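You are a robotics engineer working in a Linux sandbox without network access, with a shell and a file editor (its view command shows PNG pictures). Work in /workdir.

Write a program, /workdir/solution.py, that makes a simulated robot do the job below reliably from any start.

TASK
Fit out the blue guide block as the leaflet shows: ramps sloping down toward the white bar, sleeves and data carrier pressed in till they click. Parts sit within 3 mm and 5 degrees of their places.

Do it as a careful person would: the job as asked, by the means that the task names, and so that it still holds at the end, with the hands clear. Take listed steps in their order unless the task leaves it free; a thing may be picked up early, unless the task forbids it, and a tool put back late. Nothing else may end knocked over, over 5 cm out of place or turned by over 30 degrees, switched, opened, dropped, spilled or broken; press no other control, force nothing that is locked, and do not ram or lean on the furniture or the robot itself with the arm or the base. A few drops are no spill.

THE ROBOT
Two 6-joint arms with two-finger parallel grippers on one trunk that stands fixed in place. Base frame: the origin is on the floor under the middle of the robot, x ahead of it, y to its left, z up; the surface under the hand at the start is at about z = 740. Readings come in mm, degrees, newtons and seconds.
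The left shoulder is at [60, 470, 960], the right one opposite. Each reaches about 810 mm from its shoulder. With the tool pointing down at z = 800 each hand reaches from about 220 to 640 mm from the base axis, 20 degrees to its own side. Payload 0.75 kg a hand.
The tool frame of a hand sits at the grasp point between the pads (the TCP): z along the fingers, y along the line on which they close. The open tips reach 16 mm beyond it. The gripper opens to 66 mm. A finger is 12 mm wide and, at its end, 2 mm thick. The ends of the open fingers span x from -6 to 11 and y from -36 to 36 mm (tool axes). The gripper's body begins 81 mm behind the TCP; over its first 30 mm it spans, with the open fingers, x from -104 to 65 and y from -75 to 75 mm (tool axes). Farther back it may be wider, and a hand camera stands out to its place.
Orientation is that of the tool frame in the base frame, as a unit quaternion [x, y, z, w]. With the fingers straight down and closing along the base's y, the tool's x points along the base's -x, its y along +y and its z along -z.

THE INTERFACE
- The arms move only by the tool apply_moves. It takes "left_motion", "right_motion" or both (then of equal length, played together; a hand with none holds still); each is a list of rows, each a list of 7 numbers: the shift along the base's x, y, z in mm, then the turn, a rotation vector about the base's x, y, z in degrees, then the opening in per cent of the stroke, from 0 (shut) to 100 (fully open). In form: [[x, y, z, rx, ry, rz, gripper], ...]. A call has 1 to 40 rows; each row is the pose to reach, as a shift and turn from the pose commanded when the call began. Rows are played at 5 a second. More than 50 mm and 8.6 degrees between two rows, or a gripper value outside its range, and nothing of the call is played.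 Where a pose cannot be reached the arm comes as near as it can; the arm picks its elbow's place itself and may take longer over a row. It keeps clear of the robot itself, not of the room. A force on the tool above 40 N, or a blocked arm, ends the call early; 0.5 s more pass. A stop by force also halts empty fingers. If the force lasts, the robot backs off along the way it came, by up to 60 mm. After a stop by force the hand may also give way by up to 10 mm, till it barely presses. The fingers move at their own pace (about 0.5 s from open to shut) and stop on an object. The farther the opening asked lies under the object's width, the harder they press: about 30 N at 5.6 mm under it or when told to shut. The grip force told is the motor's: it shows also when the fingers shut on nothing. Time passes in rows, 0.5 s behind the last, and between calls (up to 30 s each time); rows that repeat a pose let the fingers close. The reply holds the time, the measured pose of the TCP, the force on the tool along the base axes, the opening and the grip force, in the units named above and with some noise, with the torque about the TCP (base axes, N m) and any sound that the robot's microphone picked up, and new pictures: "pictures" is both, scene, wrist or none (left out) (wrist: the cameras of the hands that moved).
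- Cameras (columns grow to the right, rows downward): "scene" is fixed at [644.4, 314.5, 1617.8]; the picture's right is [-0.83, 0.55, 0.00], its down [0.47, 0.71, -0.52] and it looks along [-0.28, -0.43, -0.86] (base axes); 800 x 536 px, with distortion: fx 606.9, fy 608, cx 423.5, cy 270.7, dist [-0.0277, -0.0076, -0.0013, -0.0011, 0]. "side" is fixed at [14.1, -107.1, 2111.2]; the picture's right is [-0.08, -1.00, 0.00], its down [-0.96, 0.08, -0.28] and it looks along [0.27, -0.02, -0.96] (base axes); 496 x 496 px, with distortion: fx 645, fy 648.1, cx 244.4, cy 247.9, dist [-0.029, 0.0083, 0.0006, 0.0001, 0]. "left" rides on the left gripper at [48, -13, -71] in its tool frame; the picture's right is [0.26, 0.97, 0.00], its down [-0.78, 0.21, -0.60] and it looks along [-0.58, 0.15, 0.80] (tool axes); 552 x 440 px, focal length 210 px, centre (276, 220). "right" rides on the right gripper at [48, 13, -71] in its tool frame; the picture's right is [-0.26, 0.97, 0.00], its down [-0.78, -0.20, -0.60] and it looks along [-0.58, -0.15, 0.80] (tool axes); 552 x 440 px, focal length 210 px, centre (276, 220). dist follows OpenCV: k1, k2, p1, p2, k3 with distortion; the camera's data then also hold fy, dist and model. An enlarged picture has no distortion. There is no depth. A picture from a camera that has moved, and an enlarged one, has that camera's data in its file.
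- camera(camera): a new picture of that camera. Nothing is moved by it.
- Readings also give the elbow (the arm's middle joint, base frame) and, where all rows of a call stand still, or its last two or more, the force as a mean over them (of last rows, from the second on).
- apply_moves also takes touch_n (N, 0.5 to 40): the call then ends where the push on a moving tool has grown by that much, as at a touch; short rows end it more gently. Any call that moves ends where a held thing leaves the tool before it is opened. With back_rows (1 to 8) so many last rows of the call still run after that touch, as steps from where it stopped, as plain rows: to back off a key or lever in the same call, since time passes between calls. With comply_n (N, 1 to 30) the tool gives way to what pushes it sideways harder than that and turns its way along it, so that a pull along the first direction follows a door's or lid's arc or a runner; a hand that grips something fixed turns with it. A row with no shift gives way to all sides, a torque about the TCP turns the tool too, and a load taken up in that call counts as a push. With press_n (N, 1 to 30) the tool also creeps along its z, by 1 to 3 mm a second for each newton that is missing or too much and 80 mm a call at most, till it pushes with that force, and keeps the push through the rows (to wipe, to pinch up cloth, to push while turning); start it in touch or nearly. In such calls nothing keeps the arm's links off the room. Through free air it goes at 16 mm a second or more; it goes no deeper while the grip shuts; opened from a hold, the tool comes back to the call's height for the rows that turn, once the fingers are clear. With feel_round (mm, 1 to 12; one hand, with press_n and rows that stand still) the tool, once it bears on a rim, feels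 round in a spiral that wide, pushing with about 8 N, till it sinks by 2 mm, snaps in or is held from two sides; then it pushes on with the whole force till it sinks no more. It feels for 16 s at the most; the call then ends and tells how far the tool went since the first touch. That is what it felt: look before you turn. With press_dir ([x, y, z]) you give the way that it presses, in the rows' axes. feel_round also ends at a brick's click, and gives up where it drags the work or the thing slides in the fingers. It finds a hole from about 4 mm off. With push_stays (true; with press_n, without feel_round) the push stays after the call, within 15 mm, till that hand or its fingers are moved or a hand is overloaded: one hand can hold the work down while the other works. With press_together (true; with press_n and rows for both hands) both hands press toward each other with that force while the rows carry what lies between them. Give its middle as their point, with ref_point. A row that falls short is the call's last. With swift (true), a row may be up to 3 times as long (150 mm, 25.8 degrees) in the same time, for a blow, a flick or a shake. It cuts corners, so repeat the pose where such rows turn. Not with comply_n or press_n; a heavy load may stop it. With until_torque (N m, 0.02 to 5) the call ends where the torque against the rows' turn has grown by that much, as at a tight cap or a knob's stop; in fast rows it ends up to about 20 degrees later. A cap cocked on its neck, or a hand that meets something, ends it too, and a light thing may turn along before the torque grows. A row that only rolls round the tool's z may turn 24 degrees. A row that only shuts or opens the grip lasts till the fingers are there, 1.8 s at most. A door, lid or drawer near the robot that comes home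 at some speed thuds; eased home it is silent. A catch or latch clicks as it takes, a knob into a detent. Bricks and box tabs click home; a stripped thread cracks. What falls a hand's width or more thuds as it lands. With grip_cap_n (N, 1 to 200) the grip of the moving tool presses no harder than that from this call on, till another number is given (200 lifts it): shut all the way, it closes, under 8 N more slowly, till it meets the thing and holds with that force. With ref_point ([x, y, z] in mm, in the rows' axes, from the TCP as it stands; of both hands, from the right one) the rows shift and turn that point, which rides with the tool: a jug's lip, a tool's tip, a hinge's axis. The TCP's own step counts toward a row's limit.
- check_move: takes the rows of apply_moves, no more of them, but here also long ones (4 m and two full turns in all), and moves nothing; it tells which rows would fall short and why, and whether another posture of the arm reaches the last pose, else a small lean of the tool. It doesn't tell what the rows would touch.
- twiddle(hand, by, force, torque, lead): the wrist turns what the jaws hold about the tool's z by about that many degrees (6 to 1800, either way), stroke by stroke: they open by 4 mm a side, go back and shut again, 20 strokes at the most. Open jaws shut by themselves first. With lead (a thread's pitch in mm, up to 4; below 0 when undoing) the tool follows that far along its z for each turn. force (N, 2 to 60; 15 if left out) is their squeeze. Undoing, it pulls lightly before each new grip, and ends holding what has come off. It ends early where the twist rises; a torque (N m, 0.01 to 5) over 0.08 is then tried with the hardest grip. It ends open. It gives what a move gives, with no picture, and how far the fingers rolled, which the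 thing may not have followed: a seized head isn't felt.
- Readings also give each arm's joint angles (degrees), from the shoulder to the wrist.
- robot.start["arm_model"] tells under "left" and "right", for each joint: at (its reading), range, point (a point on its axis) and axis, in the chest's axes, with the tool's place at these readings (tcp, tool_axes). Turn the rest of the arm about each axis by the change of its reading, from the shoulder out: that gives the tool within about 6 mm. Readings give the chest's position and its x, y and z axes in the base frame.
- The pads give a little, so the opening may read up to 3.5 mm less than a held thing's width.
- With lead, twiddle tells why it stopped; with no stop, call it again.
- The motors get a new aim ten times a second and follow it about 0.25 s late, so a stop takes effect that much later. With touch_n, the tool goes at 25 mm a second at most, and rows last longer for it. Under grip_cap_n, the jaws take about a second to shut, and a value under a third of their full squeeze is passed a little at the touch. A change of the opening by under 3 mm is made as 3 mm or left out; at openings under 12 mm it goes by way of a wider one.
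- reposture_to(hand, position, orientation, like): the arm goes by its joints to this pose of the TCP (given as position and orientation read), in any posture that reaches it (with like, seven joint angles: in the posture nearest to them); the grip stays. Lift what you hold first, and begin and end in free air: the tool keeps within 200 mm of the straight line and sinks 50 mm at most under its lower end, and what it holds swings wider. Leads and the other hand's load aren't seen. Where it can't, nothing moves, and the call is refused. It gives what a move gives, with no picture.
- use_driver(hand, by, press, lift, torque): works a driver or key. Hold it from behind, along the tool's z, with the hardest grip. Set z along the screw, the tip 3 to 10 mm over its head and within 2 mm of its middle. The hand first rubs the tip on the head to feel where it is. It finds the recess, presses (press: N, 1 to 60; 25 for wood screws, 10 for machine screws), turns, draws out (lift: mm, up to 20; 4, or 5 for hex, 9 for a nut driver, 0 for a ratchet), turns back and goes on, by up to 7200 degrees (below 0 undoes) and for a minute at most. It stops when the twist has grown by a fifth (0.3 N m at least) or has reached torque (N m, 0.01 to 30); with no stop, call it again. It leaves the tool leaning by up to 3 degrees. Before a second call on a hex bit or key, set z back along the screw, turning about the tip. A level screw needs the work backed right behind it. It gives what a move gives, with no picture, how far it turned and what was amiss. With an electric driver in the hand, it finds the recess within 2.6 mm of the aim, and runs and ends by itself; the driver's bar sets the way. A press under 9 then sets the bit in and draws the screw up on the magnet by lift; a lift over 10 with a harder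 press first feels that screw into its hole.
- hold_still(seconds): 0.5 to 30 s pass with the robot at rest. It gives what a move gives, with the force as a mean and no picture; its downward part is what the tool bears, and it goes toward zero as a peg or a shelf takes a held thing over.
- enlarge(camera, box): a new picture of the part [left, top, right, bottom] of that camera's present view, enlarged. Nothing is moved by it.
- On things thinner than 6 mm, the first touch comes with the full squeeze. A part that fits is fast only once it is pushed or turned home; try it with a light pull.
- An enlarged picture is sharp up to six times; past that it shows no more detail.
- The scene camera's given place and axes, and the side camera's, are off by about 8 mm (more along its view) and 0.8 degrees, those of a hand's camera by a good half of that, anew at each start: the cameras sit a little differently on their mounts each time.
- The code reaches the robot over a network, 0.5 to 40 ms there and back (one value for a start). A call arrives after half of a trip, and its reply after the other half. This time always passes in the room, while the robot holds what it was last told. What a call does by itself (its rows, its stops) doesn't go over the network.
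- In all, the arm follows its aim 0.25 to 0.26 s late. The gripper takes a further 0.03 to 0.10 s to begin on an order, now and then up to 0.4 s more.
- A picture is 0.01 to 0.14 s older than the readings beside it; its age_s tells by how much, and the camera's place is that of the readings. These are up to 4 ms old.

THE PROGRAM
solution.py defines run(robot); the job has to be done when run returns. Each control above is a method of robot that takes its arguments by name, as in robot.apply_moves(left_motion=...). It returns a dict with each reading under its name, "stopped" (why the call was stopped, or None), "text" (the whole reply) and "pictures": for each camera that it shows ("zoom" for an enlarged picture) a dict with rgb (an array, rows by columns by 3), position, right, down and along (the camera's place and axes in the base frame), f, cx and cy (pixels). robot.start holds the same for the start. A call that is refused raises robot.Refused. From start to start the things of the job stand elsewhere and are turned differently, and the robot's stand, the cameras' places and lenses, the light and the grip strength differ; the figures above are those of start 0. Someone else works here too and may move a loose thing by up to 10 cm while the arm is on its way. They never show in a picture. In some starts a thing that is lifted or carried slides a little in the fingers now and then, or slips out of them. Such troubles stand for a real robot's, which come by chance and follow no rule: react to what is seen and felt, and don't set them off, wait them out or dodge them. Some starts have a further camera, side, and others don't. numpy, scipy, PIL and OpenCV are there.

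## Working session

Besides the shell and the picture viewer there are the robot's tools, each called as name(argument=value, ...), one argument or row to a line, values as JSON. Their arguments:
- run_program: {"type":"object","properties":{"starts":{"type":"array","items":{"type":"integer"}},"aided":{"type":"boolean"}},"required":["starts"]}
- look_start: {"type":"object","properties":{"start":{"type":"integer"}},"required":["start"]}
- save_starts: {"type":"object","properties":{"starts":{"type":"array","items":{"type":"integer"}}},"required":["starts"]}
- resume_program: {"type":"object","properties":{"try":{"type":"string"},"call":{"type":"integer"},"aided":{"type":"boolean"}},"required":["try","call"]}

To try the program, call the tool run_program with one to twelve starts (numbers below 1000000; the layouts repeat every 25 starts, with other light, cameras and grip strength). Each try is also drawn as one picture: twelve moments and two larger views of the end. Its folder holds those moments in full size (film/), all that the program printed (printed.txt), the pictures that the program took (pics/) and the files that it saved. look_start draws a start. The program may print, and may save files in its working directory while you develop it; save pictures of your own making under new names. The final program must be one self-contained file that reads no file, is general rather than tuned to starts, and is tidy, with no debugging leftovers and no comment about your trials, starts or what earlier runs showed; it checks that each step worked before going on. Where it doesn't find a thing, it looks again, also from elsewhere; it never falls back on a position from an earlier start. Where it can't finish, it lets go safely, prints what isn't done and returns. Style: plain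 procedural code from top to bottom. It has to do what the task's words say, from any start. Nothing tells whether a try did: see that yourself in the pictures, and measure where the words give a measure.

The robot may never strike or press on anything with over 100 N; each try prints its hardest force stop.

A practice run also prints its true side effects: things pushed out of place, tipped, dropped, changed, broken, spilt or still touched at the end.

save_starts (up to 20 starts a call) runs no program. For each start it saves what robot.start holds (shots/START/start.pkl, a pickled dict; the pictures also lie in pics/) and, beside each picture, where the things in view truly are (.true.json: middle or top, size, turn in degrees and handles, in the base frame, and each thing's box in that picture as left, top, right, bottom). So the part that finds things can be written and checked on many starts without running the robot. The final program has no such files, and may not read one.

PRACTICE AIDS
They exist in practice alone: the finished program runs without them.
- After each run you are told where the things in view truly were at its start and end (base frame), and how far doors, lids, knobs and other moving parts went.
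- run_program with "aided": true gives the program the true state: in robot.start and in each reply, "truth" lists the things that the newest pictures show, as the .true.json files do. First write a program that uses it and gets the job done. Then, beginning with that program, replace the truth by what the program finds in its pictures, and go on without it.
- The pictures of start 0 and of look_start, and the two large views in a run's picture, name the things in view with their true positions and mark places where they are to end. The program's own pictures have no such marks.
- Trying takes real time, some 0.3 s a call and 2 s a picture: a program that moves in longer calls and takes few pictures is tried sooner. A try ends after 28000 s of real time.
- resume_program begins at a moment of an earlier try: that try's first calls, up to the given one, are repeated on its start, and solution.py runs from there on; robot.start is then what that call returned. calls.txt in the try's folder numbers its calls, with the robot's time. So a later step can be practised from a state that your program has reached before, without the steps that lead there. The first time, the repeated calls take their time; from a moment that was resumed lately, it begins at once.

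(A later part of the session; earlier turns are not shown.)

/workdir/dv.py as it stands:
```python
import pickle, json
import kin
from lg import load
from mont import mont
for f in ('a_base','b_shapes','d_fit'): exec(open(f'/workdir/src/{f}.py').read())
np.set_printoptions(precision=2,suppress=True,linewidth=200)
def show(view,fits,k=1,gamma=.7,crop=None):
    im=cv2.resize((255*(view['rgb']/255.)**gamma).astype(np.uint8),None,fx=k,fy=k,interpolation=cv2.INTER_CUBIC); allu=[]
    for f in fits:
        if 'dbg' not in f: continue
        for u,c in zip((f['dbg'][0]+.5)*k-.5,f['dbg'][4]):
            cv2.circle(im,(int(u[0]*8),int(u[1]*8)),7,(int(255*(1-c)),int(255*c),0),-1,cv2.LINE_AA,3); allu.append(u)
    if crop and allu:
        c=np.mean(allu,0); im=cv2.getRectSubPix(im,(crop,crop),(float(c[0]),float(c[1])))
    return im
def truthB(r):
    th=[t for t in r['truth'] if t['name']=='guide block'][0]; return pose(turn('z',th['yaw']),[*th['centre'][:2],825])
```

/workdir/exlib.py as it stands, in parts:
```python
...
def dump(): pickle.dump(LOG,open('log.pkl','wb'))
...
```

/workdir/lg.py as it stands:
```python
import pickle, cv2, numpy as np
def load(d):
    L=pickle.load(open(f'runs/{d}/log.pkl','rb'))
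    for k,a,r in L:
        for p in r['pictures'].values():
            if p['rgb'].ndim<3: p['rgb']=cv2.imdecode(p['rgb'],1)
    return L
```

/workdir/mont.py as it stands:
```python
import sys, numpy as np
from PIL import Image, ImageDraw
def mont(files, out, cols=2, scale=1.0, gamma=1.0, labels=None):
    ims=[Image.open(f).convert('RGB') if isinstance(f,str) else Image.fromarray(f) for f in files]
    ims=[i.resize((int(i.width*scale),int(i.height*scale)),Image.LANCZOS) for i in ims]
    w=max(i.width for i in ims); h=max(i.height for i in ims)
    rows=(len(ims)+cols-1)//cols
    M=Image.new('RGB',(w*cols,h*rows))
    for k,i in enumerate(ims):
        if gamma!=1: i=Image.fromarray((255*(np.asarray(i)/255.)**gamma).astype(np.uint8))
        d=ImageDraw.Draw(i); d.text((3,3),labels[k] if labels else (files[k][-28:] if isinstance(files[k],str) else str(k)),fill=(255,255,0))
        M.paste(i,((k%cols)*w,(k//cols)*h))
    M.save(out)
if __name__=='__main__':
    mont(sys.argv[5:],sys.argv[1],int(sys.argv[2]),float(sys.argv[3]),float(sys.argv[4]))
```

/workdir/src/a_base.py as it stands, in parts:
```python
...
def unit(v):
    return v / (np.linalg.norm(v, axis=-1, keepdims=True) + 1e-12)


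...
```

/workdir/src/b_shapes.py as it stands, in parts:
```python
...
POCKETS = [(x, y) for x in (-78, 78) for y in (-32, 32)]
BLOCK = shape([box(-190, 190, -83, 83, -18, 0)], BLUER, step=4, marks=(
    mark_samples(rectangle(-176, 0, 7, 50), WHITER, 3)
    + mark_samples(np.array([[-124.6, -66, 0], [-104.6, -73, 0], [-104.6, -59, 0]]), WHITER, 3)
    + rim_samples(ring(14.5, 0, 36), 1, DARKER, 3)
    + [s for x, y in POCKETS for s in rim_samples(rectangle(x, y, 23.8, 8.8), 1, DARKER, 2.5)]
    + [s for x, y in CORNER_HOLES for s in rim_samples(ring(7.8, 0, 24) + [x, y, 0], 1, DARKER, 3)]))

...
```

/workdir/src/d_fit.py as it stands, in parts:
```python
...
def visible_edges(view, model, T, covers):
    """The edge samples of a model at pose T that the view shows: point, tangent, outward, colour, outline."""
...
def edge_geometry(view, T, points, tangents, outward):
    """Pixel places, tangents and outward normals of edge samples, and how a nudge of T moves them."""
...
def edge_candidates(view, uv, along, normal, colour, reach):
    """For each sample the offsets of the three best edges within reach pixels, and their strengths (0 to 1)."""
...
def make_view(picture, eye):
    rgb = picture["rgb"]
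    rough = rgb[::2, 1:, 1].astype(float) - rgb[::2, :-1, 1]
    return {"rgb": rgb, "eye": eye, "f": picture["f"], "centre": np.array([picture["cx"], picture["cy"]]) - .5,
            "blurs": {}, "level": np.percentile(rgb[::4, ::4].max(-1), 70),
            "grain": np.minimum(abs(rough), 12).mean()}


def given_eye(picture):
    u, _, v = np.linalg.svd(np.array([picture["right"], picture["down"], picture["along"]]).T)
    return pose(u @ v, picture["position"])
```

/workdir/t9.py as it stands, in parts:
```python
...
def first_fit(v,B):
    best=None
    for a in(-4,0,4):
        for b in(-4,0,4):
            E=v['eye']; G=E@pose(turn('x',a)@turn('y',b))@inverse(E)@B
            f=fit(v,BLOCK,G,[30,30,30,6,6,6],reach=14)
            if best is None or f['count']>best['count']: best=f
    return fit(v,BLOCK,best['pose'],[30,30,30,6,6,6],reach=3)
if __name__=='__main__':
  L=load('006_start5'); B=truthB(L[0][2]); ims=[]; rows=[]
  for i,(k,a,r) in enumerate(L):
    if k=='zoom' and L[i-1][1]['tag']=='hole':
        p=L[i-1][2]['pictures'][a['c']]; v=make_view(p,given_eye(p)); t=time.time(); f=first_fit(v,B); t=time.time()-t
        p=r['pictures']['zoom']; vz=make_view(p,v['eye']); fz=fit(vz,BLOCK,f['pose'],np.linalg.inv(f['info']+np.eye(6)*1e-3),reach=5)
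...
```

View /workdir/my/a.png

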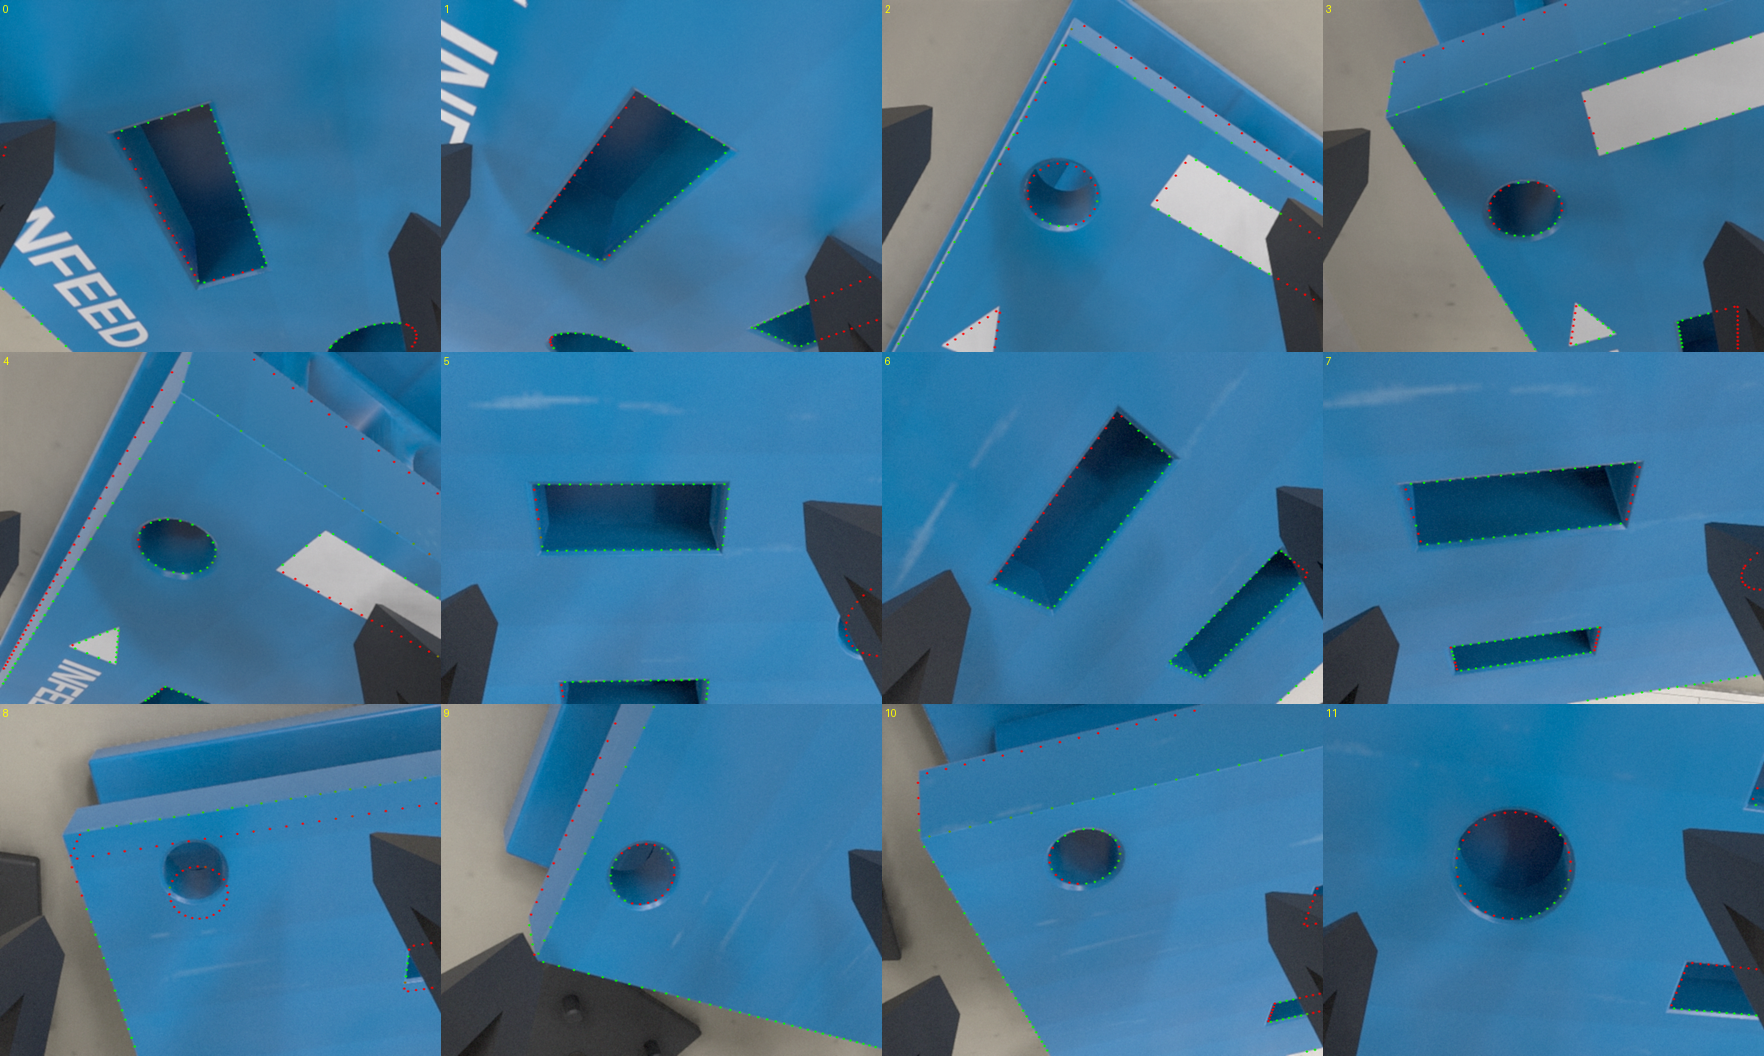

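```bash
cd /workdir; cat > t10.py <<'E'
from dv import *
from t9 import first_fit
import os
if not os.path.exists('my/holes.pkl'):
  L=load('006_start5'); B=truthB(L[0][2]); V=[]
  for i,(k,a,r) in enumerate(L):
    if k=='zoom' and L[i-1][1]['tag']=='hole' and i!=72:
        p=L[i-1][2]['pictures'][a['c']]; v=make_view(p,given_eye(p)); f=first_fit(v,B)
        p=r['pictures']['zoom']; vz=make_view(p,v['eye']); v['blurs']={}
        V.append((v,vz,f['pose']))
  pickle.dump(V,open('my/holes.pkl','wb'))
V=pickle.load(open('my/holes.pkl','rb')); rows=[]; ims=[]
for v,vz,T in V:
    f=fit(v,BLOCK,T,[30,30,30,6,6,6],reach=3)
    fz=fit(vz,BLOCK,f['pose'],np.linalg.inv(f['info']+np.eye(6)*1e-3),reach=5); T=fz['pose']
    if fz['share']<.3: print('bad'); continue
    pts,tg,ow,col,outl=visible_edges(vz,BLOCK,T,())
    uv,al,no,rates=edge_geometry(vz,T,pts,tg,ow); off,st=edge_candidates(vz,uv,al,no,col,10)
    sc=(rates[:,:3]*unit(ow)).sum(1)
    rows.append((pts,off[:,0]/sc,st[:,0],col,ow)); ims.append(show(vz,[fz]))
P,R,C,col,ow=[np.concatenate(x) for x in zip(*rows)]
ax,ay=abs(P[:,0]),abs(P[:,1]); rim=(col[:,1]<0); top=P[:,2]==0; w=col[:,0]==1; ox=abs(ow[:,0])>.5
for n,m in dict(endx=(ax>187)&top&ox&~w,sidey=(ay>81)&top&~ox,low=P[:,2]<-12,barx0=w&(ax>160)&(ow[:,0]<-.5),barx1=w&(ax>160)&(ow[:,0]>.5),bary=w&(ax>160)&~ox,tri0=w&(ax<160)&(ow[:,0]>.5),tri1=w&(ax<160)&(ow[:,1]>.5),tri2=w&(ax<160)&(ow[:,1]<-.5),bore_in=rim&(ax<20)&~top,bore_out=rim&(ax<20)&top,hole_in=rim&(ax>140)&~top,hole_out=rim&(ax>140)&top,
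       pl_in=rim&(ax>40)&(ax<110)&~ox&~top,pl_out=rim&(ax>40)&(ax<110)&~ox&top,pe_in=rim&(ax>40)&(ax<110)&ox&~top,pe_out=rim&(ax>40)&(ax<110)&ox&top).items():
        g=m&(C>.4)
        if g.any(): print(n,m.sum(),g.sum(),np.percentile(R[g],[10,25,50,75,90]))
mont(ims[:12],'my/a.png',4,.8)
E
python3 t10.py
sed -i 's/ring(14.5, 0, 36)/ring(15.0, 0, 36)/; s/ring(7.8, 0, 24)/ring(8.1, 0, 24)/; s/23.8, 8.8/23.9, 8.9/; s/box(-190, 190, -83, 83, -18, 0)/box(-190, 190, -83, 83, -20, 0)/' src/b_shapes.py; echo; python3 t10.py
```

```text
endx 104 104 [-0.44 -0.07 -0.    0.03  0.15]
sidey 186 181 [-0.1  -0.05  0.01  0.09  0.43]
low 138 63 [-3.45 -0.29 -0.13  0.54  0.69]
barx0 33 29 [-0.18 -0.16  0.11  0.15  0.16]
barx1 43 34 [-0.08  0.11  0.14  0.18  0.38]
bary 12 12 [0.08 0.09 0.18 0.65 0.65]
tri0 9 8 [0.08 0.08 0.16 0.17 0.18]
tri1 20 19 [-0.31 -0.15  0.02  0.11  0.13]
tri2 21 21 [0.24 0.3  0.47 0.83 0.87]
bore_in 144 121 [0.21 0.29 0.63 0.89 1.53]
bore_out 25 21 [0.07 0.1  0.28 0.38 0.42]
hole_in 116 116 [-0.06  0.05  0.19  0.35  1.01]
hole_out 3 3 [0.12 0.12 0.12 0.13 0.14]
pl_in 328 297 [0.03 0.07 0.15 0.29 0.42]
pl_out 68 51 [-0.01  0.02  0.07  0.11  0.13]
pe_in 138 131 [-0.03  0.06  0.17  0.51  0.67]
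pe_out 19 16 [0.16 0.21 0.26 0.59 0.63]

endx 104 104 [-0.49 -0.03  0.02  0.06  0.18]
sidey 189 183 [-0.1  -0.03  0.03  0.18  1.85]
low 141 60 [-3.72 -0.28 -0.15 -0.03  0.03]
barx0 33 29 [0.04 0.05 0.1  0.16 0.17]
barx1 43 35 [-0.2   0.1   0.15  0.18  0.23]
bary 12 12 [-0.04 -0.03  0.19  0.72  0.72]
tri0 9 8 [0.12 0.13 0.22 0.26 0.28]
tri1 20 19 [-0.38 -0.19  0.01  0.12  0.14]
tri2 21 21 [0.21 0.28 0.47 0.88 0.92]
bore_in 144 122 [-0.15 -0.08  0.03  0.18  1.11]
bore_out 25 21 [-0.35 -0.3  -0.19 -0.13 -0.06]
hole_in 116 116 [-0.38 -0.21 -0.12  0.05  0.81]
hole_out 3 3 [-0.09 -0.08 -0.06 -0.05 -0.05]
pl_in 329 298 [-0.04  0.02  0.08  0.16  0.24]
pl_out 68 52 [-0.13 -0.11 -0.06 -0.03 -0.01]
pe_in 140 133 [-0.18 -0.02  0.06  0.2   0.79]
pe_out 12 9 [0.03 0.06 0.08 0.09 0.12]
```

```bash
cd /workdir; sed -i 's/ring(15.0, 0, 36), 1,/ring(15.0, 0, 36), .8,/; s/ring(8.1, 0, 24) + \[x, y, 0\], 1,/ring(8.0, 0, 24) + [x, y, 0], .8,/; s/23.9, 8.9), 1,/24, 9), .8,/; s/rectangle(-176, 0, 7, 50)/rectangle(-176, 0, 7.1, 50.2)/; s/\[-124.6, -66, 0\], \[-104.6, -73, 0\], \[-104.6, -59, 0\]/[-125.2, -66.3, 0], [-104.4, -73.5, 0], [-104.4, -59, 0]/' src/b_shapes.py; python3 t10.py
cat > t11.py <<'E'
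from dv import *
L=load('006_start5'); ims=[]
for i,(k,a,r) in enumerate(L):
    if k=='zoom' and L[i-1][1]['tag'] in('ramp shoe','flat shoe','bolt sleeve','data carrier'):
        p=r['pictures']['zoom']; ims.append(cv2.resize(p['rgb'][40:340,126:426],None,fx=1,fy=1))
mont(ims,'my/a.png',6,1,.7)
E
python3 t11.py
```

```text
endx 104 104 [-0.49 -0.01  0.02  0.06  0.24]
sidey 177 171 [-0.04  0.01  0.05  0.18  0.46]
low 140 60 [-3.73 -0.34 -0.22 -0.09  0.03]
barx0 33 29 [-0.03 -0.03 -0.    0.05  0.07]
barx1 43 35 [-0.29  0.06  0.07  0.1   0.12]
bary 12 12 [-0.18 -0.17 -0.    0.2   0.2 ]
tri0 10 9 [0.04 0.04 0.08 0.09 0.12]
tri1 20 19 [-0.19 -0.08  0.04  0.16  0.18]
tri2 21 21 [-0.23 -0.12  0.04  0.11  0.18]
bore_in 144 122 [-0.23 -0.1   0.03  0.15  1.09]
bore_out 25 21 [-0.3  -0.26 -0.23 -0.22 -0.16]
hole_in 116 116 [-0.37 -0.15 -0.02  0.22  0.88]
hole_out 3 3 [0.25 0.25 0.26 0.27 0.28]
pl_in 329 297 [-0.21 -0.1  -0.01  0.04  0.13]
pl_out 68 52 [-0.25 -0.23 -0.18 -0.13 -0.1 ]
pe_in 140 133 [-0.31 -0.09  0.    0.1   0.71]
pe_out 12 9 [0.05 0.06 0.14 0.16 0.19]
```

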